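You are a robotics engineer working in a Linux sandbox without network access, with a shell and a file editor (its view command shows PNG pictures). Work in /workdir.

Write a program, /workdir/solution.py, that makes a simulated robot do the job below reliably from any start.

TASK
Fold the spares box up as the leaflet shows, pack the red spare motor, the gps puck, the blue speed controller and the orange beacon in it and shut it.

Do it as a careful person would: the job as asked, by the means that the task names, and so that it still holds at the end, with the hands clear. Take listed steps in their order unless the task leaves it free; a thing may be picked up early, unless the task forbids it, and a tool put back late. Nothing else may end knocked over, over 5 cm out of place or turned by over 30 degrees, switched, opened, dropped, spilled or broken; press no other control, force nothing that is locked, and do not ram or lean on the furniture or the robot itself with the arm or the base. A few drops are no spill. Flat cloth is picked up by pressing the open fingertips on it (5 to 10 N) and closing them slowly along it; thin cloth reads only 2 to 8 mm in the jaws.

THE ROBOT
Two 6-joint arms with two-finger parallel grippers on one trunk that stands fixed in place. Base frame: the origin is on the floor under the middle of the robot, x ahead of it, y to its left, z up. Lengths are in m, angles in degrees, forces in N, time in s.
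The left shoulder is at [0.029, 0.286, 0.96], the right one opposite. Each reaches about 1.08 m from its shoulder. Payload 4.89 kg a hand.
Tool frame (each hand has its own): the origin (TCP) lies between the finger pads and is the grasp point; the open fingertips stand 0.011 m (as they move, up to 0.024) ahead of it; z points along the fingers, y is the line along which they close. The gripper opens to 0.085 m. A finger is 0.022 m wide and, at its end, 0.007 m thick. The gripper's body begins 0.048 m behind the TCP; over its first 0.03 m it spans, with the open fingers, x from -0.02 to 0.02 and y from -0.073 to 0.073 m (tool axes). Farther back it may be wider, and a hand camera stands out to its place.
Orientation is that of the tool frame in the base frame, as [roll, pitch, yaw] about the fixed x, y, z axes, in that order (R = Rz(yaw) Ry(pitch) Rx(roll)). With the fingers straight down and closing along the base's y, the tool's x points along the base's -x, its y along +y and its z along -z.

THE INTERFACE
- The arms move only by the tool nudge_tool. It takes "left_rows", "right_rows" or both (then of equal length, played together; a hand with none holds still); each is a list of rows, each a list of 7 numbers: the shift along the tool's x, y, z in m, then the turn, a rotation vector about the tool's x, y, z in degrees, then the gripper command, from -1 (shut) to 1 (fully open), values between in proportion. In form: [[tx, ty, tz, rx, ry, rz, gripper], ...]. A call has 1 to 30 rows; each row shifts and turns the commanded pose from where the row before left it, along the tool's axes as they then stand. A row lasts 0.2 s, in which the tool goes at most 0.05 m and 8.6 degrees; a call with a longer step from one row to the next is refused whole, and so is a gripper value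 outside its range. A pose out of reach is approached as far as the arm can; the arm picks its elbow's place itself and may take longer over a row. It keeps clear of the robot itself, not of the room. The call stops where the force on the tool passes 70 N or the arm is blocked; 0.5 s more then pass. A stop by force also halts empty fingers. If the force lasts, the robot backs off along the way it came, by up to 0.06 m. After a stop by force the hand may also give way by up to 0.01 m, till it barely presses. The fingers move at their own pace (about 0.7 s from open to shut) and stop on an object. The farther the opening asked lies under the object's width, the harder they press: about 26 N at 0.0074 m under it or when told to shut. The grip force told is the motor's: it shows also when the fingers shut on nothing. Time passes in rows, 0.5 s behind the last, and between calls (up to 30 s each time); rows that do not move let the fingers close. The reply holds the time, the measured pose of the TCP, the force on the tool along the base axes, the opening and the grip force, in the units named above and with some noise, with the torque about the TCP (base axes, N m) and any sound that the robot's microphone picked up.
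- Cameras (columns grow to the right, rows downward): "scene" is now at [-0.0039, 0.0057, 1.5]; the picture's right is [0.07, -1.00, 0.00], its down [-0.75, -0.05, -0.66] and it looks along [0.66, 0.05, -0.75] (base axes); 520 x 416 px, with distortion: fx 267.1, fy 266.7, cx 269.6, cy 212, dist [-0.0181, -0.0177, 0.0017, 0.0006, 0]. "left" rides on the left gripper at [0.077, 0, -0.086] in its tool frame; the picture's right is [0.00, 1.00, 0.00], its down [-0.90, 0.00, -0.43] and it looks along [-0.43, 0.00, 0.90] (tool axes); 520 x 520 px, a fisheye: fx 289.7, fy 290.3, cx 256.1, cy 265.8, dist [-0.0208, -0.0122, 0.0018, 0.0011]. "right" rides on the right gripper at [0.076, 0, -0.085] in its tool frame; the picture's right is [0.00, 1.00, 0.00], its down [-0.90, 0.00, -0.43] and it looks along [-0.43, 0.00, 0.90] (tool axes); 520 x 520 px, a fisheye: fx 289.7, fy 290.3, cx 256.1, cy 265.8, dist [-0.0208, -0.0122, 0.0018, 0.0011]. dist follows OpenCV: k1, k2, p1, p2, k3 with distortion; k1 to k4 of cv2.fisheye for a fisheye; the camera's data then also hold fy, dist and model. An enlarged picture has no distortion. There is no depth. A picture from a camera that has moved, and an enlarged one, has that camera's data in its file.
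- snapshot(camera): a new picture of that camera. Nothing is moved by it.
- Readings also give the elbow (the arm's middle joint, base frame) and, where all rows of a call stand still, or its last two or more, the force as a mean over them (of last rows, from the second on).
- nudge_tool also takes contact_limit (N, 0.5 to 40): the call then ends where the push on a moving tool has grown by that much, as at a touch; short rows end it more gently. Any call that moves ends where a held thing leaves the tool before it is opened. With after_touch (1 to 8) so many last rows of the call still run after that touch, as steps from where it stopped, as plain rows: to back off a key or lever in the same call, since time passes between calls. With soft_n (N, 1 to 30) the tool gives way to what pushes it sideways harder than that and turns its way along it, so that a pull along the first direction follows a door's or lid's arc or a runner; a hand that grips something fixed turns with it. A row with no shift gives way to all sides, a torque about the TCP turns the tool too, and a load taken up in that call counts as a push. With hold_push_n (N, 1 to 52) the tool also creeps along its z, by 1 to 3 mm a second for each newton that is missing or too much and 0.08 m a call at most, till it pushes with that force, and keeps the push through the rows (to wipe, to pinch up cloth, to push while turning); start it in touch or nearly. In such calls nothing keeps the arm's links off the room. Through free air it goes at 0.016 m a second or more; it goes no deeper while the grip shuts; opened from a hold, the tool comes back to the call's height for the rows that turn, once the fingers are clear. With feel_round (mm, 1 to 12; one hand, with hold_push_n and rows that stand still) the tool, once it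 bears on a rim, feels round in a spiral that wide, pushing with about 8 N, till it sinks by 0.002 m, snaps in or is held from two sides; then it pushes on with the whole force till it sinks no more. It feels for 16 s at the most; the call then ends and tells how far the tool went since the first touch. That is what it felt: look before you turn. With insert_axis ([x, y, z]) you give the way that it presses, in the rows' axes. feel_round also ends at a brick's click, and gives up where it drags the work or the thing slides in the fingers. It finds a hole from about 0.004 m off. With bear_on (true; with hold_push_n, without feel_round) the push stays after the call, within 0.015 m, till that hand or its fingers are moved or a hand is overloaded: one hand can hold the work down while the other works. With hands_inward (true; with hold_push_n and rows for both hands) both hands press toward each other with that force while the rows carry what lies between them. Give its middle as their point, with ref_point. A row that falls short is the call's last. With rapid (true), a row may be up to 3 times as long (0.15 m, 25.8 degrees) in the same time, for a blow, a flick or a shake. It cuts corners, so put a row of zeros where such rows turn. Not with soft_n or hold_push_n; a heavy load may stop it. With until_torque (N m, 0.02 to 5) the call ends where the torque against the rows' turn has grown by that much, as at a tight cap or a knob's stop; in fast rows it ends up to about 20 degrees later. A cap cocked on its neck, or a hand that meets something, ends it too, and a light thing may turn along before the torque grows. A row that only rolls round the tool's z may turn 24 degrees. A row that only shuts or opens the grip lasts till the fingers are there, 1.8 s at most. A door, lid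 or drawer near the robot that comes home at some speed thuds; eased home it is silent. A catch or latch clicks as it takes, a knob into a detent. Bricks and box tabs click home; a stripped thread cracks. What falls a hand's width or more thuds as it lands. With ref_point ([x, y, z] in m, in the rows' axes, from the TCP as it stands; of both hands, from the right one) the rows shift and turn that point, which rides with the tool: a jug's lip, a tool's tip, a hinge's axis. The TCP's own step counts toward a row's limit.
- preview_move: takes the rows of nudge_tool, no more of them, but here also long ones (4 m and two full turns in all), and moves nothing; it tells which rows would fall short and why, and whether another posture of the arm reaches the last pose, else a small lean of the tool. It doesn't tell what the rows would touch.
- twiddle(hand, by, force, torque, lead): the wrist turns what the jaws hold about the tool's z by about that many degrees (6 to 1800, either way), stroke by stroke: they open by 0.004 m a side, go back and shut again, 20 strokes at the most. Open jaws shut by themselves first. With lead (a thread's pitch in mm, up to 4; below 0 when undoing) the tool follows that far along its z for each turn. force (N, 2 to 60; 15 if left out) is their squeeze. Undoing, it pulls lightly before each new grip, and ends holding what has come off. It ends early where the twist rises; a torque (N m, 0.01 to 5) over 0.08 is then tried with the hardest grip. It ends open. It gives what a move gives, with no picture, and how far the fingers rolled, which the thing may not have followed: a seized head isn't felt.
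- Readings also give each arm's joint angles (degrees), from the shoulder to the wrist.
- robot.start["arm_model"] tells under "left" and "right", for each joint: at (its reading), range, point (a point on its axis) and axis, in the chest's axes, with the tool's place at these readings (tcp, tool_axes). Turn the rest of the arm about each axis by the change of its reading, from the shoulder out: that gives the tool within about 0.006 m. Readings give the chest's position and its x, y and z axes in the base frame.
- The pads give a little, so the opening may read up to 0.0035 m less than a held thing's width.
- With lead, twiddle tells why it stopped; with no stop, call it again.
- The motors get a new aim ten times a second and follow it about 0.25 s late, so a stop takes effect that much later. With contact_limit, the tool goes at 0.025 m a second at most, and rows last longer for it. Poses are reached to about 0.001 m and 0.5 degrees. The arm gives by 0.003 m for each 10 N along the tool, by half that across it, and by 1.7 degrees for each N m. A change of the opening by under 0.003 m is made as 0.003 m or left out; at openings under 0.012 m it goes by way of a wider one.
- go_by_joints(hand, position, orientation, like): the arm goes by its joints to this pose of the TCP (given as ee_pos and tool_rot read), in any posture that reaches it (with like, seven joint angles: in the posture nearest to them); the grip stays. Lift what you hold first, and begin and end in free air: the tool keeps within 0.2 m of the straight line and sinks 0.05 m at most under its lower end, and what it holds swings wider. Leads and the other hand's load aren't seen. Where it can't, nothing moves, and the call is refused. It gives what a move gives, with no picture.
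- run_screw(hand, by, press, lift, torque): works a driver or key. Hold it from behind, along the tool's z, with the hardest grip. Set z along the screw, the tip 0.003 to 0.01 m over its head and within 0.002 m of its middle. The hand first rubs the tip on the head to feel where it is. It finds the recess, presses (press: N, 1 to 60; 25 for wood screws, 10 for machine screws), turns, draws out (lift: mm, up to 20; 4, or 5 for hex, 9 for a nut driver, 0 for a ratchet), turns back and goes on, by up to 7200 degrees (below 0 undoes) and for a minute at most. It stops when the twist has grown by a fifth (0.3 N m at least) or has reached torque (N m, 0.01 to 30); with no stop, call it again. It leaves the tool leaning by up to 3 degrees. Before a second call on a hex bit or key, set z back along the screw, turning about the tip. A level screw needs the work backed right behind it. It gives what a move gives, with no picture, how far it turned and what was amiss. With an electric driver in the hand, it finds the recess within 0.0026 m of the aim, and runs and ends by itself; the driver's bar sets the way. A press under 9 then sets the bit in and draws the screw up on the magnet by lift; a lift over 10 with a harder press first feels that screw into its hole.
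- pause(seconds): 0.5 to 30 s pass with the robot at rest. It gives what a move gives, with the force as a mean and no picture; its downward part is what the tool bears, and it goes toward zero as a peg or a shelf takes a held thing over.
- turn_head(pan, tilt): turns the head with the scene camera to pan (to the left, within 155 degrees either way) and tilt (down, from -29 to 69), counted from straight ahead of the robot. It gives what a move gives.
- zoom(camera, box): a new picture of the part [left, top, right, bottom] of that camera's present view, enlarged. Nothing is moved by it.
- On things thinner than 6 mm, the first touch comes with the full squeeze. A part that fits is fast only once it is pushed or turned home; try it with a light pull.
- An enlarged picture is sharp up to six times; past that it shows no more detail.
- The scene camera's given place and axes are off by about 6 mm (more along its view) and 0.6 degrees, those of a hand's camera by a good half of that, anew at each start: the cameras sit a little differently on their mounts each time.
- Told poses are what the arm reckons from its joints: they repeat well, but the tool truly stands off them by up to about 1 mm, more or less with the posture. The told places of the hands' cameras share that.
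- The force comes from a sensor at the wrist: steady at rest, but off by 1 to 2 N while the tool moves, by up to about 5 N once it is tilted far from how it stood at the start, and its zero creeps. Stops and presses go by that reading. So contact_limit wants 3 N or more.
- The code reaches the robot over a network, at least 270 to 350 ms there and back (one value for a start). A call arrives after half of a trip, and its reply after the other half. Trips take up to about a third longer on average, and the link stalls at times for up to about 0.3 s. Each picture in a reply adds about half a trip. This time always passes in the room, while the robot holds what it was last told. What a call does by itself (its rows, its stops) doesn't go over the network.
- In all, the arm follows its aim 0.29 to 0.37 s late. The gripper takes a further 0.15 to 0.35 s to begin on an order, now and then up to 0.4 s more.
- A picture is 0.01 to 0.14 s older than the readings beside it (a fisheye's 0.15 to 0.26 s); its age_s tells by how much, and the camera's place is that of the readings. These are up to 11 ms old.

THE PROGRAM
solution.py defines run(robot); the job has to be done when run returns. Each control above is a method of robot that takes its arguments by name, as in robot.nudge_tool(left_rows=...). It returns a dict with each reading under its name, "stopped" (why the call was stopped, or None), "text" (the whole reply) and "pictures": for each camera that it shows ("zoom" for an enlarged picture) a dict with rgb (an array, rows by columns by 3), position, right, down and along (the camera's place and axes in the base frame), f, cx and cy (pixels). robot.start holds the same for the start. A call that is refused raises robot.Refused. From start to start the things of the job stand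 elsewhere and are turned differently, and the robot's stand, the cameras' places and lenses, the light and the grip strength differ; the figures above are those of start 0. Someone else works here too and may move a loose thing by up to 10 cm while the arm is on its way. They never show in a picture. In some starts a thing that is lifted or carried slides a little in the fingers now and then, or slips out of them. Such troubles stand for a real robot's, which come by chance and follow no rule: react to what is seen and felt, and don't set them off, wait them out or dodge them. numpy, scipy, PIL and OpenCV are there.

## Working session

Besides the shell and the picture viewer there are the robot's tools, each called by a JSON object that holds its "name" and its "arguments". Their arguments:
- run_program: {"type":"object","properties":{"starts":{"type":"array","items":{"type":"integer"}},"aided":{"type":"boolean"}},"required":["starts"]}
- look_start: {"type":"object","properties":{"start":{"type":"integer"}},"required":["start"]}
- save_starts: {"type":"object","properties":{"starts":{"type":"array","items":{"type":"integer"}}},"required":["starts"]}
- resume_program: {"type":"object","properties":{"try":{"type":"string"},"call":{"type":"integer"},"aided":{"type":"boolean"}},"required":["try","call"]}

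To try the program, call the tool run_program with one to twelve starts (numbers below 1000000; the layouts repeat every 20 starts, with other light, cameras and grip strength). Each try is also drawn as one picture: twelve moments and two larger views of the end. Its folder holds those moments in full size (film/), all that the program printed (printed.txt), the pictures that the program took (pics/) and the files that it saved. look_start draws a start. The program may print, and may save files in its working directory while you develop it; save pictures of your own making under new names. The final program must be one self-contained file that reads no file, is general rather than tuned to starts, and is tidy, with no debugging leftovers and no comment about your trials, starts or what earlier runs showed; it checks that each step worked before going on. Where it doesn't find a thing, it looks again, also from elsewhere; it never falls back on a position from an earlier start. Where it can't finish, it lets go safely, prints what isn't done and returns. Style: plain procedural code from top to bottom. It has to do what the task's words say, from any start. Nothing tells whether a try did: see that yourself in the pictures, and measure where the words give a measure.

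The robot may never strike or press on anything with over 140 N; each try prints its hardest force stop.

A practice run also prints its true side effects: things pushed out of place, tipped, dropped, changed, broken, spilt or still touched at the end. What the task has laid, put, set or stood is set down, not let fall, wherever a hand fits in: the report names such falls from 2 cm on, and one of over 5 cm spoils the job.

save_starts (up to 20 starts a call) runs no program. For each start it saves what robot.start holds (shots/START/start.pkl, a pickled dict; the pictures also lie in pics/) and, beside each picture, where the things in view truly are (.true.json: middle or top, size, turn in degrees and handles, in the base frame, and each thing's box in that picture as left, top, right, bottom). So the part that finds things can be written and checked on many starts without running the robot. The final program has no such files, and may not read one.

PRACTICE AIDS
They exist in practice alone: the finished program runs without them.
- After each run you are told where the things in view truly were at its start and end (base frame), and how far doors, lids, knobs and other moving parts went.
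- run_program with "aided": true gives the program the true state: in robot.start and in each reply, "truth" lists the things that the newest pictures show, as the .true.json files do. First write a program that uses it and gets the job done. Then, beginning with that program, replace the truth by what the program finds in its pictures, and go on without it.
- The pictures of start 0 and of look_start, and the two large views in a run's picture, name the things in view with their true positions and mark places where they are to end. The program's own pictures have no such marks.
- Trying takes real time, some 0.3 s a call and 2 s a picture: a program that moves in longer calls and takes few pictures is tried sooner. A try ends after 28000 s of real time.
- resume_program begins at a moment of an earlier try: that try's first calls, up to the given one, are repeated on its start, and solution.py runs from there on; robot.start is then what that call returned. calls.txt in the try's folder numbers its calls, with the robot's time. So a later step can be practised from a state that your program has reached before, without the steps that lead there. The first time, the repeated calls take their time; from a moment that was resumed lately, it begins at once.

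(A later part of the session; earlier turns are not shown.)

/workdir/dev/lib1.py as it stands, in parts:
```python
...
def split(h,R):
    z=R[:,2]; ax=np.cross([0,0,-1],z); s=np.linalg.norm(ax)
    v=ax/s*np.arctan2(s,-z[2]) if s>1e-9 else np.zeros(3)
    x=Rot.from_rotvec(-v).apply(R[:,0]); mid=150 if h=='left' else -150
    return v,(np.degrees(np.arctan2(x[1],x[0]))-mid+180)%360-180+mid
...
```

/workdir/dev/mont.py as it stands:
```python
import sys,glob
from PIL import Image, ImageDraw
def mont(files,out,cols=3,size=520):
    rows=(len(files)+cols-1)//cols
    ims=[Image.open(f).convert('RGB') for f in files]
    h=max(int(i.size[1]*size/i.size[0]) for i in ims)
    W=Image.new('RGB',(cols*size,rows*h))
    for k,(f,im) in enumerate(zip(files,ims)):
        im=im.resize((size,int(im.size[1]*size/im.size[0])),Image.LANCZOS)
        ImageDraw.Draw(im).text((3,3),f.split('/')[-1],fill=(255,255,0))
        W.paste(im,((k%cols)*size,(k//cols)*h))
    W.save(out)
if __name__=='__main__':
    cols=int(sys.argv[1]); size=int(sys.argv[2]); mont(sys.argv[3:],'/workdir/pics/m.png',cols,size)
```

```bash
cd /workdir; cat src/g_main.py; sed -n 1,400p src/d_look.py
```

```text
# ---------------------------------------------------------------- packing

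SLOTS = {'red spare motor': (38, 35), 'gps puck': (-28, 30),
         'blue speed controller': (38, -24), 'orange beacon': (-28, -28)}


def is_packed(spare):
    """Whether the spare lies on the box's floor, clear of where the lid's wings and flap come down."""
    x, y = local(BOX, surface(spare, 'corners')[0][:, 0]).T
    return np.abs(x).max() < 78 and y.min() > -59 and y.max() < 70


def free_slot(spare, camera, width):
    """The spare's own place in the box, or else the nearest one that has room for it and the fingers."""
    depth = max(spare['size']) if width < np.mean(spare['size']) else min(spare['size'])
    grid = plan_grid((0, 3), (58 - width / 2, 58 - depth / 2), 2, 0).reshape(-1, 3)
    spots = (origin(BOX) + grid @ axes(BOX).T)[:, :2]
    room = np.minimum(room_for_gripper(spots, camera, width + 12, 3, zones_but(spare)),
                      gap(spots, zones_but(spare)) - radius(spare))
    return spots[np.argmax(20 * np.minimum(room, 2) - np.linalg.norm(grid[:, :2] - SLOTS[spare['name']], axis=1))]


def round_the_lid(spare):
    """The corners of a way to the tray that leads past the lid, where it can on the side away from the table's edge."""
    x, y = local(BOX, origin(spare))
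    side, lane = 1 if x > 0 and y < 265 else -1, 130
    corners = [(side * lane, max(y - max(side * x - lane, 0), 45), 0), (side * lane, 45, 0)] if y > 90 else []
    return [(origin(BOX) + axes(BOX) @ corner)[:2] for corner in corners]


def pack(spare):
    hand, zones = hand_for(origin(spare))[0], OPEN_BOX + zones_but(spare)
    camera, width = pick_up(spare, hand, zones, 230)
    over_box = BOX['yaw'] + 90
    over_box += 180 * (abs(wrap(over_box - (90 if hand == 'left' else -90))) > 90)
    carry(spare, hand, width, (camera, over_box), round_the_lid(spare) + [free_slot(spare, over_box, width)], zones)


def look_into_box():
    """Finds every spare, in the box or on the table."""
    from_front = survey(['back'])[1]
    outside = []
    for spare in SPARES:
        spare['z'] = BOX['z'] + BOX['height']
        if not find_spare(spare, [from_front], origin(BOX), (90, 75)):
            spare['z'] = BOX['z']
            outside.append(spare)
    if outside:
        find_spares(outside)


# ---------------------------------------------------------------- the job

def insist(what, limits, action, *arguments):
    """Does a step, again if need be, till the named panels are seen to stand between their limits."""
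    for attempt in range(4):
        try:
            if attempt and BOX['back'] < 8:
                make_room()
            action(*arguments)
        except Trouble as trouble:
            print(f'While trying to {what}: {trouble}.')
        try:
            survey(list(limits))
            if all(low <= BOX[name] <= high for name, (low, high) in limits.items()):
                return
        except Trouble as trouble:
            print(f'While checking: {trouble}.')
        print(f'It did not work to {what}.')
    raise Trouble(f'could not {what}')


def get_ready():
    for _ in range(4):
        try:
            find_box()
            feel_table()
            calibrate()
            make_room()
            calibrate()
            return
        except Trouble as trouble:
            print(f'While laying the box ready: {trouble}.')
    raise Trouble('could not lay the box ready')


def fold_tray():
    for sx, a in SIDES.items():
        limits = {'side' + a: (76, 100), 'front ear' + a: (-30, 30), 'back ear' + a: (-30, 30)}
        insist('fold a side up', limits, fold_side, sx)
    for sy, ear in EARS.items():
        limits = {'side+': (60, 100), 'side-': (60, 100), ear + '+': (70, 120), ear + '-': (70, 120)}
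        insist(f'turn the {ear}s in', limits, fold_ears, sy)
    insist('fold the front wall', {'front': (40, 100), 'top': (25, 100)}, fold_front)
    for _ in range(3):
        insist('tuck the inner wall in', {'front': (80, 100)}, tuck_inner_wall)
        insist('press the tabs home', {'front': (80, 100)}, press_tabs)
        if tabs_are_home():
            return
    print('The front wall stands, but its tabs were not heard to click home.')


def fold_lid():
    tilted = {'floor': (25, 60)}
    insist('crease the back wall', tilted, fold_back)
    for sx in (-1, 1):
        insist('fold a wing up', {**tilted, 'wing' + SIDES[sx]: (91, 130)}, fold_wing, sx)
    insist("fold the lid's flap", {**tilted, 'flap': (42, 72)}, fold_lid_flap)
    insist('set the tray down', {'floor': (-4, 4), 'back': (25, 60)}, lower_tray)


def pack_spares():
    """Packs what lies outside; a spare that slipped from the fingers into the box is set down there anew."""
    for attempt in range(20):
        try:
            look_into_box()
            waiting = [spare for spare in SPARES if not is_packed(spare) or spare.get('astray') and attempt < 12]
            if not waiting:
                return
            pack(waiting[0])
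        except Trouble as trouble:
            print(f'While packing: {trouble}.')
        set_down()
    raise Trouble('could not pack all spares')


def shut_box():
    insist('shut the lid', {'back': (82, 98), 'lid': (88, 100)}, shut_lid)


def run(robot):
    LINK.update(robot=robot, reply=robot.start)
    AIM.update({hand: (*measured(hand), min(opening(hand), OPEN)) for hand in HANDS})
    stages = [('lay the box ready', get_ready), ('fold the tray', fold_tray), ('fold the lid', fold_lid),
              ('pack the spares', pack_spares), ('shut the box', shut_box)]
    try:
        while stages:
            stages[0][1]()
            stages.pop(0)
    except Trouble as trouble:
        print(f'Stopped: {trouble}. Not done: {", ".join(name for name, _ in stages)}.')
    try:
        set_down()
        stand_aside()
    except Trouble as trouble:
        print(f'While drawing back: {trouble}.')
# ---------------------------------------------------------------- keeping track of the box

ROLE = {}       # which hand works at the box's 'front' and which at its 'rear'
PLACE = {'x': 10, 'y': 10, 'yaw': 3}


def head_picture(middle, half):
    """An enlarged picture of the head camera that spans about twice half round that point."""
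    whole = LINK['scene']
    u, v = project(whole, np.array(middle, float))
    w = half * whole['f'] / np.linalg.norm(middle - eye(whole)[0])
    high, wide = whole['hue'].shape[:2]
    box = [max(0, u - w), max(0, v - 0.8 * w), min(wide, u + w), min(high, v + 0.8 * w)]
    return prepare(call('zoom', camera='scene', box=[float(b) for b in box])['pictures']['zoom'], 'scene')


def hand_picture(hand):
    return prepare(call('snapshot', camera=hand)['pictures'][hand], hand, measured(hand)[1])


def box_picture():
    return head_picture(origin(BOX) + axes(BOX) @ [0, 65, 30], 320)


def table_picture():
    return head_picture(np.array([*TABLE['middle'], BOX['z']]), 490)


def locate(pictures):
    """Brings the box's place up to date, searching more widely if it is not where it was."""
    before = dict(BOX)
    if fit(BOX, pictures, PLACE)[1] > 0.55:
        return
    for picture in (pictures[0], None):
        BOX.update(before)
        picture = picture or table_picture()
        search(BOX, picture, origin(BOX), (150, 150), BOX['yaw'] + np.arange(-45, 46, 3), 4)
        if fit(BOX, [picture], PLACE)[1] > 0.4:
            return
    BOX.update(before)
    raise Trouble('the box is not to be seen')


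def sweep(name, angles, pictures):
    """Sets a panel to the angle that suits the pictures best; if many do, to the one nearest its own."""
    expected, scores = BOX[name], []
    # The print on the lid would pass for edges.
    edges = [cut_edges(picture) * (name not in ('back', 'lid')) for picture in pictures]
    for angle in angles:
        BOX[name], score = float(angle), -0.15 * abs(angle - expected)
        rim = surface(BOX, 'rim')[list(BOX['panels']).index(name)]
        for picture, edge in zip(pictures, edges):
            value, valid = tone(picture, 'card')
            score += np.sum(silhouette(BOX, picture) * valid * (2 * value - 1))
            score += 5 * np.sum(sample(edge, project(picture, rim)))
        scores.append(score)
    BOX[name] = float(angles[np.argmax(scores)])


def box_height():
    return max(points[..., 2].max() for points in surface(BOX, 'corners')) - BOX['z']


def stand_back(height):
    """Lifts both hands off the work, to where their cameras see the box from above."""
    travel({ROLE['front']: at((0, -40, height), upright(-90)), ROLE['rear']: at((0, 190, height), upright(90))},
           height + 24, still=2)
    take_stock()


def survey(names):
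    """Looks from three sides; measures the box's place and the named panels' angles, and returns the pictures."""
    stand_back(185 if BOX['back'] < 8 else 215 if BOX['lid'] < 8 else 260)
    pictures = [box_picture(), hand_picture(ROLE['front']), hand_picture(ROLE['rear'])]
    locate(pictures)
    for name in names:
        sweep(name, np.arange(-20 if 'ear' in name else 0, 131, 4), pictures)
    fit(BOX, pictures, {**PLACE, **{name: 4 for name in names}}, reaches=(5, 3, 2))
    return pictures


def approach(goals, height):
    """Travels to poses at the box, and makes sure on the way that it has not been moved."""
    travel({hand: raised(goal, height) for hand, goal in goals.items()}, height)
    before = dict(BOX)
    locate([box_picture()])
    if np.linalg.norm(origin(BOX) - origin(before)) > 4 or abs(BOX['yaw'] - before['yaw']) > 2:
        raise Trouble('the box has been moved')
    BOX.update(before)
    move(goals, step=30)


def find_box():
    """Finds the flat box, turning the head if need be."""
    stand_aside()
    for pan in (0, 30, -30):
        call('turn_head', pan=pan, tilt=50)
        LINK['scene'] = prepare(call('snapshot', camera='scene')['pictures']['scene'], 'scene')
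        TABLE.clear()
        TABLE.update(middle=560 * unit(pan), half=(170, 260))
        picture = table_picture()
        BOX.update(x=TABLE['middle'][0], y=TABLE['middle'][1], yaw=0.0)
        search(BOX, picture, TABLE['middle'], (250, 300), np.arange(0, 360, 5), 6)
        if fit(BOX, [picture], {**PLACE, 'z': 20}, reaches=(20, 12, 8, 5, 4))[1] > 0.6:
            break
    else:
        raise Trouble('the flat box is not to be seen')
    BOX['flip'] = -1 if axes(BOX)[1, 1] > 0 else 1
    ROLE['front'], ROLE['rear'] = HANDS[::BOX['flip']]


def feel_table():
    """Measures the table's height by a touch on the flat box."""
    hand = ROLE['front']
    travel({hand: at((0, 0, 40), upright(0))}, 150)
    locate([box_picture()])
    move({hand: at((0, 0, 30), upright(0))})
    BOX['z'] += touch_down(hand, 60) - BOX['height']
    for spare in SPARES:
        spare['z'] = BOX['z']


def calibrate():
    """Learns how the three cameras sit, from views of the flat box with the hands turned two ways."""
    travel({ROLE['front']: at((-30, -65, 180), upright(0)), ROLE['rear']: at((-30, 195, 180), upright(0))},
           200, still=3)
    pictures = [hand_picture(hand) for hand in HANDS]
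    stand_back(185)
    pictures += [hand_picture(hand) for hand in HANDS] + [box_picture()]
    search(BOX, pictures[0], origin(BOX), (40, 40), [BOX['yaw']], 3)
    fit(BOX, pictures, PLACE, cameras=True, reaches=(20, 14, 10, 8, 8, 8))
    # The arms' own errors differ with their posture, so the last word goes to the views used from here on.
    if fit(BOX, pictures[2:], {}, cameras=True, reaches=(6, 4, 3, 2))[1] < 0.7:
        for mount in MOUNTS.values():
            mount[:] = 0
        raise Trouble('the views of the box do not agree')
```

```bash
cd /workdir; cat > dev/inbox2.py <<'E'
"""last look into the box (front hand) before the lid is shut, per run"""
import sys,glob,os
sys.path.insert(0,'/workdir/dev')
from mont import mont
from PIL import Image
out=[]
for run in sys.argv[1:]:
    fs=sorted(glob.glob(run+'/pics/*.png'),key=lambda f:int(os.path.basename(f).split('_')[0]))
    trip=[fs[i+1] for i in range(len(fs)-2) if 'zoom' in fs[i] and 'zoom' not in fs[i+1] and 'zoom' not in fs[i+2]]
    f=trip[-2]
    n='/workdir/pics/%s_%s'%(run.split('start')[-1],os.path.basename(f))
    Image.open(f).crop((110,130,410,430)).save(n); out.append(n)
mont(out,'/workdir/pics/m.png',4,400)
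E
python3 dev/inbox2.py runs/067_start4*; cp pics/m.png pics/inbox067.png
grep -n "left the tool" runs/067_start402/calls.txt runs/067_start403/calls.txt | cut -c1-400; sed -n 1,3p runs/067_start402/calls.txt | cut -c1-300
```

```text
1 2.8 s nudge_tool
2 4.2 s turn_head
3 4.6 s snapshot
```

View /workdir/pics/inbox067.png

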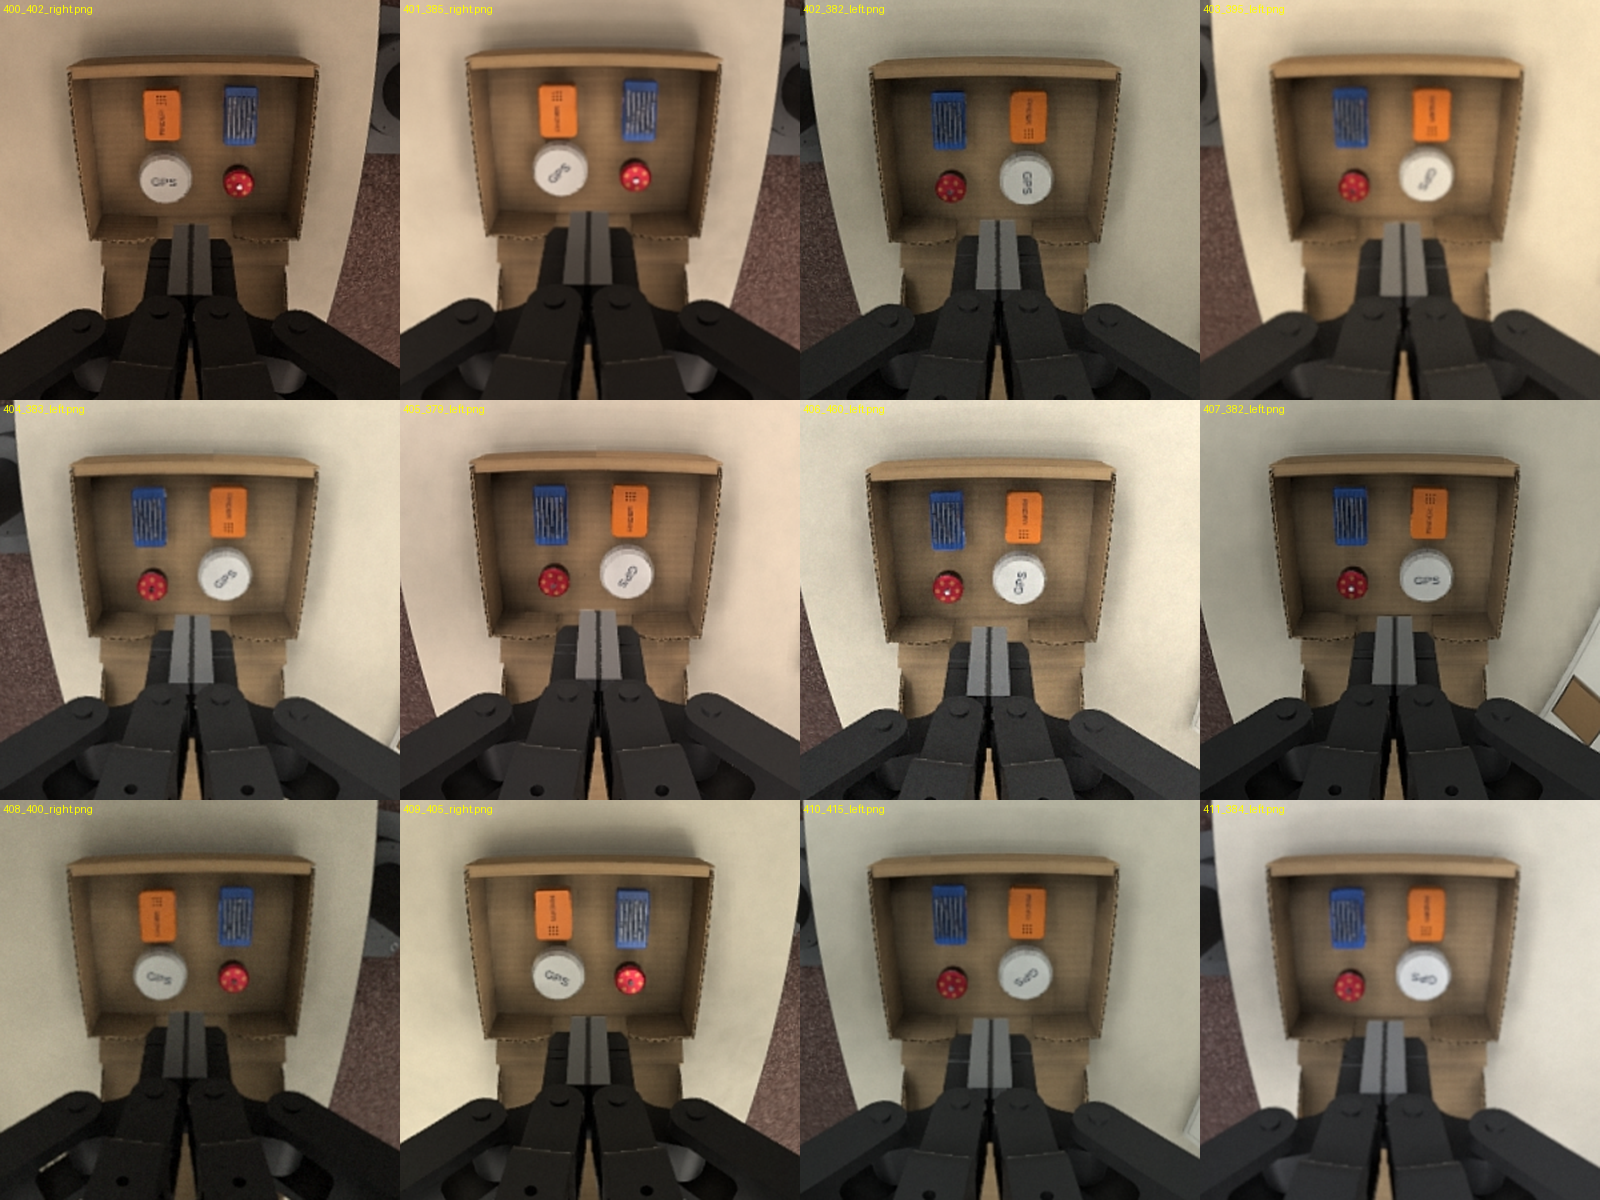

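```bash
cd /workdir; python3 dev/mont.py 4 400 runs/067_start402/pics/{320_zoom,322_right,334_zoom,336_right}.png runs/067_start403/pics/{369_zoom,371_left,382_zoom,384_left}.png runs/067_start406/pics/{306_zoom,307_left,310_zoom,333_left}.png
```

```text
(no output)
```

View /workdir/pics/m.png

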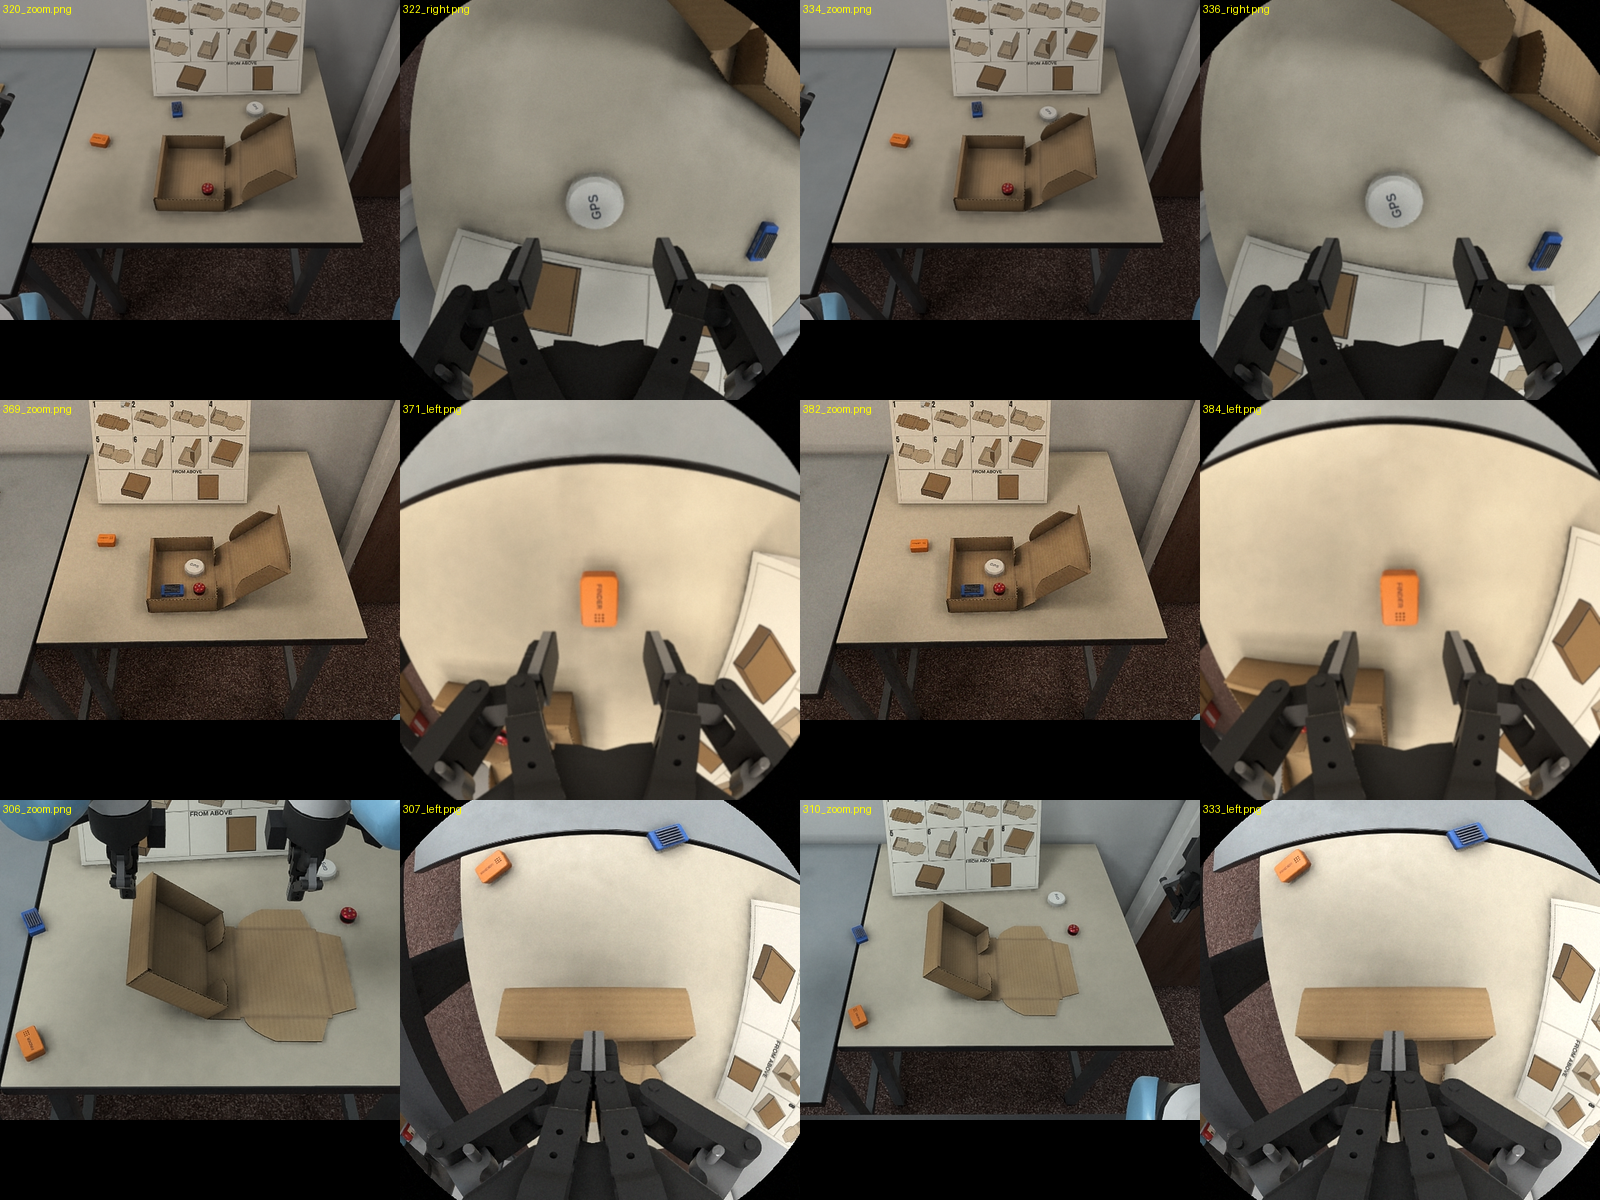

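{"name": "run_program", "arguments": {"starts": [412,413,414,415,416,417,418,419,430,426,422,423], "aided": false}}

```text
start 412: the program ran to its end; ended at 875 s after 390 calls; force stops 0; side effects: none; picture: runs/068_start412/film.png
truly, at the start (base frame, m): spares box middle [0.529, 0.009, 0.741], turned 151.0 degrees; red spare motor middle [0.711, -0.118, 0.751], turned -83.0 degrees; spares box inside top [0.528, 0.008, 0.743], turned 151.0 degrees; gps puck middle [0.68, -0.202, 0.749], turned 151.0 degrees; blue speed controller middle [0.635, 0.275, 0.748], turned -95.0 degrees; orange beacon middle [0.721, 0.15, 0.749], turned -177.0 degrees; box leaflet middle [0.878, -0.114, 0.873], turned -87.0 degrees; spares box left back ear middle [0.58, -0.136, 0.741], turned to 0.0 degrees (shut 90.0, open 0.0); spares box left lid wing middle [0.522, -0.217, 0.741], turned to 0.0 degrees (shut 90.0, open 0.0); spares box left side middle [0.63, -0.048, 0.741], turned to 0.0 degrees (shut 90.0, open 0.0); spares box inner wall middle [0.606, 0.145, 0.741], turned to -0.0 degrees (shut 90.0, open 0.0); gps mast middle [0.827, 0.617, 0.79], turned 90.0 degrees; spares box back wall middle [0.479, -0.079, 0.741], turned to -0.0 degrees (shut 90.0, open 0.0); spares box wall top middle [0.592, 0.122, 0.741], turned to -0.0 degrees (shut 90.0, open 0.0); spares box lid middle [0.432, -0.163, 0.741], turned to -0.0 degrees (shut 90.0, open 0.0); gold thumb nut middle [0.762, 0.615, 0.759], turned 90.0 degrees
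truly, at the end (base frame, m): spares box middle [0.52, 0.061, 0.741], turned 179.0 degrees; spares box inside top [0.52, 0.059, 0.743], turned 179.0 degrees; spares box wall top middle [0.521, 0.134, 0.791], turned to 87.5 degrees (shut 90.0, open 0.0); spares box front wall middle [0.521, 0.138, 0.766], turned to 89.4 degrees (shut 90.0, open 0.0); spares box inner wall middle [0.521, 0.131, 0.767], turned to 91.6 degrees (shut 90.0, open 0.0); spares box lid flap middle [0.521, 0.126, 0.768], turned to 86.4 degrees (shut 90.0, open 0.0); orange push-on propeller middle [0.557, 0.675, 0.761], turned 0.0 degrees; green push-on propeller middle [0.607, 0.675, 0.761], turned 0.0 degrees; spares box lid middle [0.52, 0.054, 0.79], turned to 93.2 degrees (shut 90.0, open 0.0); spares box right side middle [0.428, 0.063, 0.766], turned to 89.4 degrees (shut 90.0, open 0.0); spares box right lid wing middle [0.436, 0.058, 0.771], turned to 99.9 degrees (shut 90.0, open 0.0); green push-on propeller middle [0.657, 0.675, 0.761], turned 0.0 degrees; spares box left side middle [0.612, 0.059, 0.766], turned to 89.4 degrees (shut 90.0, open 0.0)
truly, parts that move: spares box left back ear turns from 90 (shut) to 0 (open) degrees: 0 at the start, -27.3 to 146.7 on the way, 89.4 at the end; spares box left lid wing turns from 90 (shut) to 0 (open) degrees: 0 at the start, 0 to 170.6 on the way, 100.8 at the end; spares box left side turns from 90 (shut) to 0 (open) degrees: 0 at the start, 0 to 146 on the way, 89.4 at the end; spares box inner wall turns from 90 (shut) to 0 (open) degrees: -0 at the start, -0 to 108.9 on the way, 91.6 at the end; spares box back wall turns from 90 (shut) to 0 (open) degrees: -0 at the start, -0.7 to 90.5 on the way, 87.5 at the end; spares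 box wall top turns from 90 (shut) to 0 (open) degrees: -0 at the start, -0 to 98.5 on the way, 87.5 at the end; spares box lid turns from 90 (shut) to 0 (open) degrees: -0 at the start, -0.1 to 93.2 on the way, 93.2 at the end; spares box lid flap turns from 90 (shut) to 0 (open) degrees: 0 at the start, 0 to 95.9 on the way, 86.4 at the end

start 413: the program ran to its end; ended at 959 s after 422 calls; force stops 0; side effects: none; picture: runs/068_start413/film.png
truly, at the start (base frame, m): spares box middle [0.471, -0.061, 0.741], turned 152.0 degrees; red spare motor middle [0.615, -0.274, 0.751], turned 179.0 degrees; spares box inside top [0.47, -0.062, 0.743], turned 152.0 degrees; gps puck middle [0.662, -0.348, 0.749], turned -4.0 degrees; blue speed controller middle [0.458, 0.191, 0.748], turned -98.0 degrees; orange beacon middle [0.543, 0.186, 0.749], turned 132.0 degrees; spares box inner wall middle [0.544, 0.078, 0.741], turned to -0.0 degrees (shut 90.0, open 0.0); spares box wall top middle [0.531, 0.054, 0.741], turned to -0.0 degrees (shut 90.0, open 0.0); spares box front wall middle [0.518, 0.029, 0.741], turned to -0.0 degrees (shut 90.0, open 0.0); spares box right front ear middle [0.416, 0.084, 0.741], turned to -0.0 degrees (shut 90.0, open 0.0); spares box left back ear middle [0.527, -0.204, 0.741], turned to 0.0 degrees (shut 90.0, open 0.0); spares box left lid wing middle [0.472, -0.287, 0.741], turned to 0.0 degrees (shut 90.0, open 0.0); spares box left front ear middle [0.621, -0.024, 0.741], turned to -0.0 degrees (shut 90.0, open 0.0); spares box left side middle [0.574, -0.115, 0.741], turned to 0.0 degrees (shut 90.0, open 0.0); spares box right side middle [0.368, -0.007, 0.741], turned to 0.0 degrees (shut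 90.0, open 0.0); box leaflet middle [0.812, -0.006, 0.873], turned -79.0 degrees
truly, at the end (base frame, m): spares box middle [0.508, 0.032, 0.741], turned 179.0 degrees; orange push-on propeller middle [0.507, 0.575, 0.761], turned 0.0 degrees; green push-on propeller middle [0.557, 0.575, 0.761], turned 0.0 degrees; green push-on propeller middle [0.607, 0.575, 0.761], turned 0.0 degrees; orange push-on propeller middle [0.657, 0.575, 0.761], turned 0.0 degrees; spares box wall top middle [0.509, 0.106, 0.791], turned to 87.3 degrees (shut 90.0, open 0.0); propeller board middle [0.647, 0.575, 0.754], turned -90.0 degrees; gold thumb nut middle [0.712, 0.515, 0.759], turned 90.0 degrees; spares box front wall middle [0.509, 0.109, 0.766], turned to 89.4 degrees (shut 90.0, open 0.0); spares box inner wall middle [0.509, 0.102, 0.767], turned to 91.9 degrees (shut 90.0, open 0.0); spares box lid flap middle [0.509, 0.098, 0.769], turned to 86.7 degrees (shut 90.0, open 0.0); gps mast middle [0.777, 0.517, 0.79], turned 90.0 degrees; gold thumb nut middle [0.712, 0.573, 0.759], turned 90.0 degrees; spares box back wall middle [0.508, -0.045, 0.766], turned to 87.5 degrees (shut 90.0, open 0.0); spares box lid middle [0.508, 0.025, 0.79], turned to 93.0 degrees (shut 90.0, open 0.0); spares box right side middle [0.416, 0.033, 0.766], turned to 89.3 degrees (shut 90.0, open 0.0)
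truly, parts that move: spares box inner wall turns from 90 (shut) to 0 (open) degrees: -0 at the start, -0 to 108.7 on the way, 91.9 at the end; spares box wall top turns from 90 (shut) to 0 (open) degrees: -0 at the start, -0.2 to 98.6 on the way, 87.3 at the end; spares box front wall turns from 90 (shut) to 0 (open) degrees: -0 at the start, -0.2 to 90.6 on the way, 89.4 at the end; spares box right front ear turns from 90 (shut) to 0 (open) degrees: -0 at the start, -25.2 to 150.3 on the way, 89.6 at the end; spares box left back ear turns from 90 (shut) to 0 (open) degrees: 0 at the start, -28.7 to 148.3 on the way, 89.4 at the end; spares box left lid wing turns from 90 (shut) to 0 (open) degrees: 0 at the start, 0 to 170.7 on the way, 100.9 at the end; spares box left front ear turns from 90 (shut) to 0 (open) degrees: -0 at the start, -28.7 to 150.1 on the way, 89.6 at the end; spares box left side turns from 90 (shut) to 0 (open) degrees: 0 at the start, 0 to 147 on the way, 89.7 at the end
While packing: the orange beacon is not where it was seen.

start 414: the program ran to its end; ended at 858 s after 395 calls; force stops 1, the hardest at 70 N; side effects: none; picture: runs/068_start414/film.png
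truly, at the start (base frame, m): spares box middle [0.47, 0.108, 0.741], turned -164.0 degrees; red spare motor middle [0.415, -0.203, 0.751], turned -156.0 degrees; spares box inside top [0.47, 0.106, 0.743], turned -164.0 degrees; gps puck middle [0.704, -0.019, 0.749], turned -48.0 degrees; blue speed controller middle [0.432, 0.338, 0.748], turned -117.0 degrees; orange beacon middle [0.587, 0.344, 0.749], turned 146.0 degrees; spares box inner wall middle [0.427, 0.259, 0.741], turned to -0.0 degrees (shut 90.0, open 0.0); spares box lid flap middle [0.548, -0.17, 0.741], turned to 0.0 degrees (shut 90.0, open 0.0); spares box wall top middle [0.435, 0.232, 0.741], turned to -0.0 degrees (shut 90.0, open 0.0); spares box left front ear middle [0.554, 0.238, 0.741], turned to -0.0 degrees (shut 90.0, open 0.0); spares box left lid wing middle [0.626, -0.056, 0.741], turned to 0.0 degrees (shut 90.0, open 0.0); spares box lid middle [0.523, -0.082, 0.741], turned to 0.0 degrees (shut 90.0, open 0.0); spares box front wall middle [0.442, 0.205, 0.741], turned to -0.0 degrees (shut 90.0, open 0.0); spares box right lid wing middle [0.422, -0.113, 0.741], turned to 0.0 degrees (shut 90.0, open 0.0); box leaflet middle [0.868, -0.02, 0.873], turned -89.0 degrees; spares box left back ear middle [0.609, 0.042, 0.741], turned to 0.0 degrees (shut 90.0, open 0.0)
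truly, at the end (base frame, m): spares box middle [0.507, 0.067, 0.741], turned -180.0 degrees; spares box inside top [0.507, 0.066, 0.743], turned -180.0 degrees; spares box wall top middle [0.507, 0.141, 0.791], turned to 88.2 degrees (shut 90.0, open 0.0); spares box front wall middle [0.507, 0.144, 0.766], turned to 89.4 degrees (shut 90.0, open 0.0); spares box inner wall middle [0.507, 0.137, 0.767], turned to 91.0 degrees (shut 90.0, open 0.0); spares box lid flap middle [0.507, 0.133, 0.768], turned to 86.3 degrees (shut 90.0, open 0.0); spares box lid middle [0.508, 0.06, 0.789], turned to 93.3 degrees (shut 90.0, open 0.0); orange push-on propeller middle [0.507, 0.725, 0.761], turned 0.0 degrees; spares box right side middle [0.416, 0.067, 0.766], turned to 89.8 degrees (shut 90.0, open 0.0); spares box right lid wing middle [0.424, 0.063, 0.771], turned to 99.7 degrees (shut 90.0, open 0.0); green push-on propeller middle [0.557, 0.725, 0.761], turned 0.0 degrees; green push-on propeller middle [0.607, 0.725, 0.761], turned 0.0 degrees; spares box left side middle [0.599, 0.068, 0.766], turned to 89.6 degrees (shut 90.0, open 0.0)
truly, parts that move: spares box inner wall turns from 90 (shut) to 0 (open) degrees: -0 at the start, -0 to 108.5 on the way, 91 at the end; spares box lid flap turns from 90 (shut) to 0 (open) degrees: 0 at the start, 0 to 97.4 on the way, 86.3 at the end; spares box wall top turns from 90 (shut) to 0 (open) degrees: -0 at the start, -0 to 98.5 on the way, 88.2 at the end; spares box left front ear turns from 90 (shut) to 0 (open) degrees: -0 at the start, -24.6 to 149.4 on the way, 89.6 at the end; spares box left lid wing turns from 90 (shut) to 0 (open) degrees: 0 at the start, 0 to 169.9 on the way, 100.3 at the end; spares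 box lid turns from 90 (shut) to 0 (open) degrees: 0 at the start, -0.2 to 93.3 on the way, 93.3 at the end; spares box front wall turns from 90 (shut) to 0 (open) degrees: -0 at the start, -0.2 to 90.7 on the way, 89.4 at the end; spares box right lid wing turns from 90 (shut) to 0 (open) degrees: 0 at the start, 0 to 168.6 on the way, 99.7 at the end
While laying the box ready: stopped in row 12 (left hand): the force on the tool passed its limit at 70 N (the readings are from after the stop).

start 415: the program ran to its end; ended at 886 s after 394 calls; force stops 0; side effects: none; picture: runs/068_start415/film.png
truly, at the start (base frame, m): spares box middle [0.502, -0.008, 0.741], turned 151.0 degrees; red spare motor middle [0.713, -0.204, 0.751], turned 39.0 degrees; spares box inside top [0.501, -0.009, 0.743], turned 151.0 degrees; gps puck middle [0.638, -0.186, 0.749], turned -41.0 degrees; blue speed controller middle [0.683, 0.219, 0.748], turned -36.0 degrees; orange beacon middle [0.708, 0.128, 0.749], turned 16.0 degrees; spares box left back ear middle [0.555, -0.152, 0.741], turned to 0.0 degrees (shut 90.0, open 0.0); spares box left lid wing middle [0.498, -0.234, 0.741], turned to 0.0 degrees (shut 90.0, open 0.0); spares box left side middle [0.604, -0.063, 0.741], turned to 0.0 degrees (shut 90.0, open 0.0); spares box inner wall middle [0.577, 0.13, 0.741], turned to 0.0 degrees (shut 90.0, open 0.0); spares box wall top middle [0.564, 0.106, 0.741], turned to -0.0 degrees (shut 90.0, open 0.0); spares box back wall middle [0.453, -0.096, 0.741], turned to -0.0 degrees (shut 90.0, open 0.0); spares box lid middle [0.407, -0.181, 0.741], turned to 0.0 degrees (shut 90.0, open 0.0); box leaflet middle [0.877, -0.116, 0.873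], turned -88.0 degrees; spares box front wall middle [0.55, 0.081, 0.741], turned to -0.0 degrees (shut 90.0, open 0.0); spares box right front ear middle [0.449, 0.138, 0.741], turned to -0.0 degrees (shut 90.0, open 0.0)
truly, at the end (base frame, m): spares box middle [0.513, 0.03, 0.741], turned 180.0 degrees; orange push-on propeller middle [0.507, 0.575, 0.761], turned 0.0 degrees; green push-on propeller middle [0.557, 0.575, 0.761], turned 0.0 degrees; green push-on propeller middle [0.607, 0.575, 0.761], turned 0.0 degrees; orange push-on propeller middle [0.657, 0.575, 0.761], turned 0.0 degrees; propeller board middle [0.647, 0.575, 0.754], turned -90.0 degrees; spares box wall top middle [0.513, 0.104, 0.791], turned to 86.9 degrees (shut 90.0, open 0.0); gold thumb nut middle [0.712, 0.515, 0.759], turned 90.0 degrees; spares box front wall middle [0.513, 0.107, 0.766], turned to 89.4 degrees (shut 90.0, open 0.0); spares box inner wall middle [0.513, 0.1, 0.767], turned to 92.3 degrees (shut 90.0, open 0.0); spares box lid flap middle [0.513, 0.095, 0.769], turned to 86.8 degrees (shut 90.0, open 0.0); gps mast middle [0.777, 0.517, 0.79], turned 90.0 degrees; gold thumb nut middle [0.712, 0.573, 0.759], turned 90.0 degrees; spares box back wall middle [0.512, -0.048, 0.766], turned to 87.5 degrees (shut 90.0, open 0.0); spares box lid middle [0.512, 0.023, 0.79], turned to 92.9 degrees (shut 90.0, open 0.0); nose camera middle [0.777, 0.579, 0.763], turned -90.0 degrees
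truly, parts that move: spares box left back ear turns from 90 (shut) to 0 (open) degrees: 0 at the start, -27.9 to 148 on the way, 89.4 at the end; spares box left lid wing turns from 90 (shut) to 0 (open) degrees: 0 at the start, 0 to 169.6 on the way, 100.2 at the end; spares box left side turns from 90 (shut) to 0 (open) degrees: 0 at the start, 0 to 146.7 on the way, 89.3 at the end; spares box inner wall turns from 90 (shut) to 0 (open) degrees: 0 at the start, 0 to 108.1 on the way, 92.3 at the end; spares box wall top turns from 90 (shut) to 0 (open) degrees: -0 at the start, -0 to 98.6 on the way, 86.9 at the end; spares box back wall turns from 90 (shut) to 0 (open) degrees: -0 at the start, -0.6 to 90.5 on the way, 87.5 at the end; spares box lid turns from 90 (shut) to 0 (open) degrees: 0 at the start, -0.1 to 92.9 on the way, 92.9 at the end; spares box front wall turns from 90 (shut) to 0 (open) degrees: -0 at the start, -0.2 to 90.6 on the way, 89.4 at the end

start 416: the program ran to its end; ended at 787 s after 353 calls; force stops 0; side effects: none; picture: runs/068_start416/film.png
truly, at the start (base frame, m): spares box middle [0.478, -0.025, 0.741], turned -171.0 degrees; red spare motor middle [0.671, -0.268, 0.751], turned -15.0 degrees; spares box inside top [0.479, -0.027, 0.743], turned -171.0 degrees; gps puck middle [0.781, -0.37, 0.749], turned -140.0 degrees; blue speed controller middle [0.699, 0.09, 0.748], turned -141.0 degrees; orange beacon middle [0.695, -0.042, 0.749], turned 178.0 degrees; spares box left front ear middle [0.576, 0.095, 0.741], turned to -0.0 degrees (shut 90.0, open 0.0); spares box wall top middle [0.457, 0.102, 0.741], turned to -0.0 degrees (shut 90.0, open 0.0); spares box front wall middle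 [0.462, 0.075, 0.741], turned to -0.0 degrees (shut 90.0, open 0.0); spares box inner wall middle [0.453, 0.129, 0.741], turned to -0.0 degrees (shut 90.0, open 0.0); spares box left side middle [0.593, -0.006, 0.741], turned to 0.0 degrees (shut 90.0, open 0.0); spares box lid flap middle [0.526, -0.31, 0.741], turned to 0.0 degrees (shut 90.0, open 0.0); spares box left lid wing middle [0.615, -0.205, 0.741], turned to 0.0 degrees (shut 90.0, open 0.0); light switch rocker middle [0.986, -0.45, 1.193], turned to 7.0 degrees (shut -7.0, open 7.0); spares box right front ear middle [0.347, 0.057, 0.741], turned to -0.0 degrees (shut 90.0, open 0.0); spares box lid middle [0.511, -0.22, 0.741], turned to 0.0 degrees (shut 90.0, open 0.0)
truly, at the end (base frame, m): spares box middle [0.507, 0.027, 0.741], turned 180.0 degrees; orange push-on propeller middle [0.507, 0.575, 0.761], turned 0.0 degrees; green push-on propeller middle [0.557, 0.575, 0.761], turned 0.0 degrees; green push-on propeller middle [0.607, 0.575, 0.761], turned 0.0 degrees; orange push-on propeller middle [0.657, 0.575, 0.761], turned 0.0 degrees; propeller board middle [0.647, 0.575, 0.754], turned -90.0 degrees; spares box wall top middle [0.507, 0.1, 0.791], turned to 87.7 degrees (shut 90.0, open 0.0); gold thumb nut middle [0.712, 0.515, 0.759], turned 90.0 degrees; spares box front wall middle [0.507, 0.104, 0.766], turned to 89.4 degrees (shut 90.0, open 0.0); spares box inner wall middle [0.507, 0.096, 0.767], turned to 91.4 degrees (shut 90.0, open 0.0); spares box lid flap middle [0.507, 0.092, 0.769], turned to 86.7 degrees (shut 90.0, open 0.0); gps mast middle [0.777, 0.517, 0.79], turned 90.0 degrees; gold thumb nut middle [0.712, 0.573, 0.759], turned 90.0 degrees; spares box back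 wall middle [0.507, -0.051, 0.766], turned to 87.5 degrees (shut 90.0, open 0.0); spares box lid middle [0.507, 0.02, 0.79], turned to 93.0 degrees (shut 90.0, open 0.0); nose camera middle [0.777, 0.579, 0.763], turned -90.0 degrees
truly, parts that move: spares box left front ear turns from 90 (shut) to 0 (open) degrees: -0 at the start, -25.8 to 150.8 on the way, 89.6 at the end; spares box wall top turns from 90 (shut) to 0 (open) degrees: -0 at the start, -0.1 to 98.6 on the way, 87.7 at the end; spares box front wall turns from 90 (shut) to 0 (open) degrees: -0 at the start, -0.2 to 90.7 on the way, 89.4 at the end; spares box inner wall turns from 90 (shut) to 0 (open) degrees: -0 at the start, -0 to 108.8 on the way, 91.4 at the end; spares box left side turns from 90 (shut) to 0 (open) degrees: 0 at the start, 0 to 145.4 on the way, 89.3 at the end; spares box lid flap turns from 90 (shut) to 0 (open) degrees: 0 at the start, 0 to 96 on the way, 86.7 at the end; spares box left lid wing turns from 90 (shut) to 0 (open) degrees: 0 at the start, 0 to 169.7 on the way, 100.2 at the end; light switch rocker turns from -7 (shut) to 7 (open) degrees: 7 at the start, 7 to 7 on the way, 7 at the end
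While making room: the grip missed the red spare motor.

start 417: the program ran to its end; ended at 790 s after 351 calls; force stops 0; side effects: none; picture: runs/068_start417/film.png
truly, at the start (base frame, m): spares box middle [0.498, 0.089, 0.741], turned -166.0 degrees; red spare motor middle [0.705, -0.241, 0.751], turned 53.0 degrees; spares box inside top [0.499, 0.088, 0.743], turned -166.0 degrees; gps puck middle [0.762, -0.132, 0.749], turned -42.0 degrees; blue speed controller middle [0.546, 0.338, 0.748], turned 80.0 degrees; orange beacon middle [0.667, 0.279, 0.749], turned -153.0 degrees; spares box lid middle [0.546, -0.102, 0.741], turned to 0.0 degrees (shut 90.0, open 0.0); spares box lid flap middle [0.569, -0.191, 0.741], turned to 0.0 degrees (shut 90.0, open 0.0); spares box right lid wing middle [0.445, -0.131, 0.741], turned to 0.0 degrees (shut 90.0, open 0.0); spares box left lid wing middle [0.65, -0.079, 0.741], turned to 0.0 degrees (shut 90.0, open 0.0); spares box back wall middle [0.523, -0.009, 0.741], turned to -0.0 degrees (shut 90.0, open 0.0); spares box inner wall middle [0.46, 0.241, 0.741], turned to -0.0 degrees (shut 90.0, open 0.0); spares box left front ear middle [0.586, 0.217, 0.741], turned to -0.0 degrees (shut 90.0, open 0.0); spares box right back ear middle [0.41, -0.037, 0.741], turned to 0.0 degrees (shut 90.0, open 0.0); spares box wall top middle [0.467, 0.214, 0.741], turned to -0.0 degrees (shut 90.0, open 0.0); spares box left back ear middle [0.635, 0.02, 0.741], turned to 0.0 degrees (shut 90.0, open 0.0)
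truly, at the end (base frame, m): spares box middle [0.526, 0.063, 0.741], turned 180.0 degrees; spares box inside top [0.526, 0.061, 0.743], turned 180.0 degrees; spares box wall top middle [0.527, 0.137, 0.791], turned to 87.3 degrees (shut 90.0, open 0.0); spares box front wall middle [0.527, 0.14, 0.766], turned to 89.4 degrees (shut 90.0, open 0.0); spares box inner wall middle [0.527, 0.133, 0.767], turned to 91.8 degrees (shut 90.0, open 0.0); spares box lid flap middle [0.527, 0.128, 0.768], turned to 86.3 degrees (shut 90.0, open 0.0); spares box right side middle [0.434, 0.064, 0.766], turned to 89.4 degrees (shut 90.0, open 0.0); spares box lid middle [0.526, 0.056, 0.789], turned to 93.3 degrees (shut 90.0, open 0.0); spares box right lid wing middle [0.442, 0.059, 0.771], turned to 100.6 degrees (shut 90.0, open 0.0); orange push-on propeller middle [0.557, 0.725, 0.761], turned 0.0 degrees; green push-on propeller middle [0.607, 0.725, 0.761], turned 0.0 degrees; spares box left side middle [0.618, 0.062, 0.766], turned to 89.4 degrees (shut 90.0, open 0.0)
truly, parts that move: spares box lid turns from 90 (shut) to 0 (open) degrees: 0 at the start, -0.1 to 93.3 on the way, 93.3 at the end; spares box lid flap turns from 90 (shut) to 0 (open) degrees: 0 at the start, 0 to 95.9 on the way, 86.3 at the end; spares box right lid wing turns from 90 (shut) to 0 (open) degrees: 0 at the start, 0 to 170.3 on the way, 100.6 at the end; spares box left lid wing turns from 90 (shut) to 0 (open) degrees: 0 at the start, 0 to 169.5 on the way, 100 at the end; spares box back wall turns from 90 (shut) to 0 (open) degrees: -0 at the start, -0.7 to 90.5 on the way, 87.5 at the end; spares box inner wall turns from 90 (shut) to 0 (open) degrees: -0 at the start, -0 to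 108.3 on the way, 91.8 at the end; spares box left front ear turns from 90 (shut) to 0 (open) degrees: -0 at the start, -23.9 to 152 on the way, 89.6 at the end; spares box right back ear turns from 90 (shut) to 0 (open) degrees: 0 at the start, -25.3 to 150.6 on the way, 89.4 at the end

start 418: the program ran to its end; ended at 936 s after 414 calls; force stops 0; side effects: none; picture: runs/068_start418/film.png
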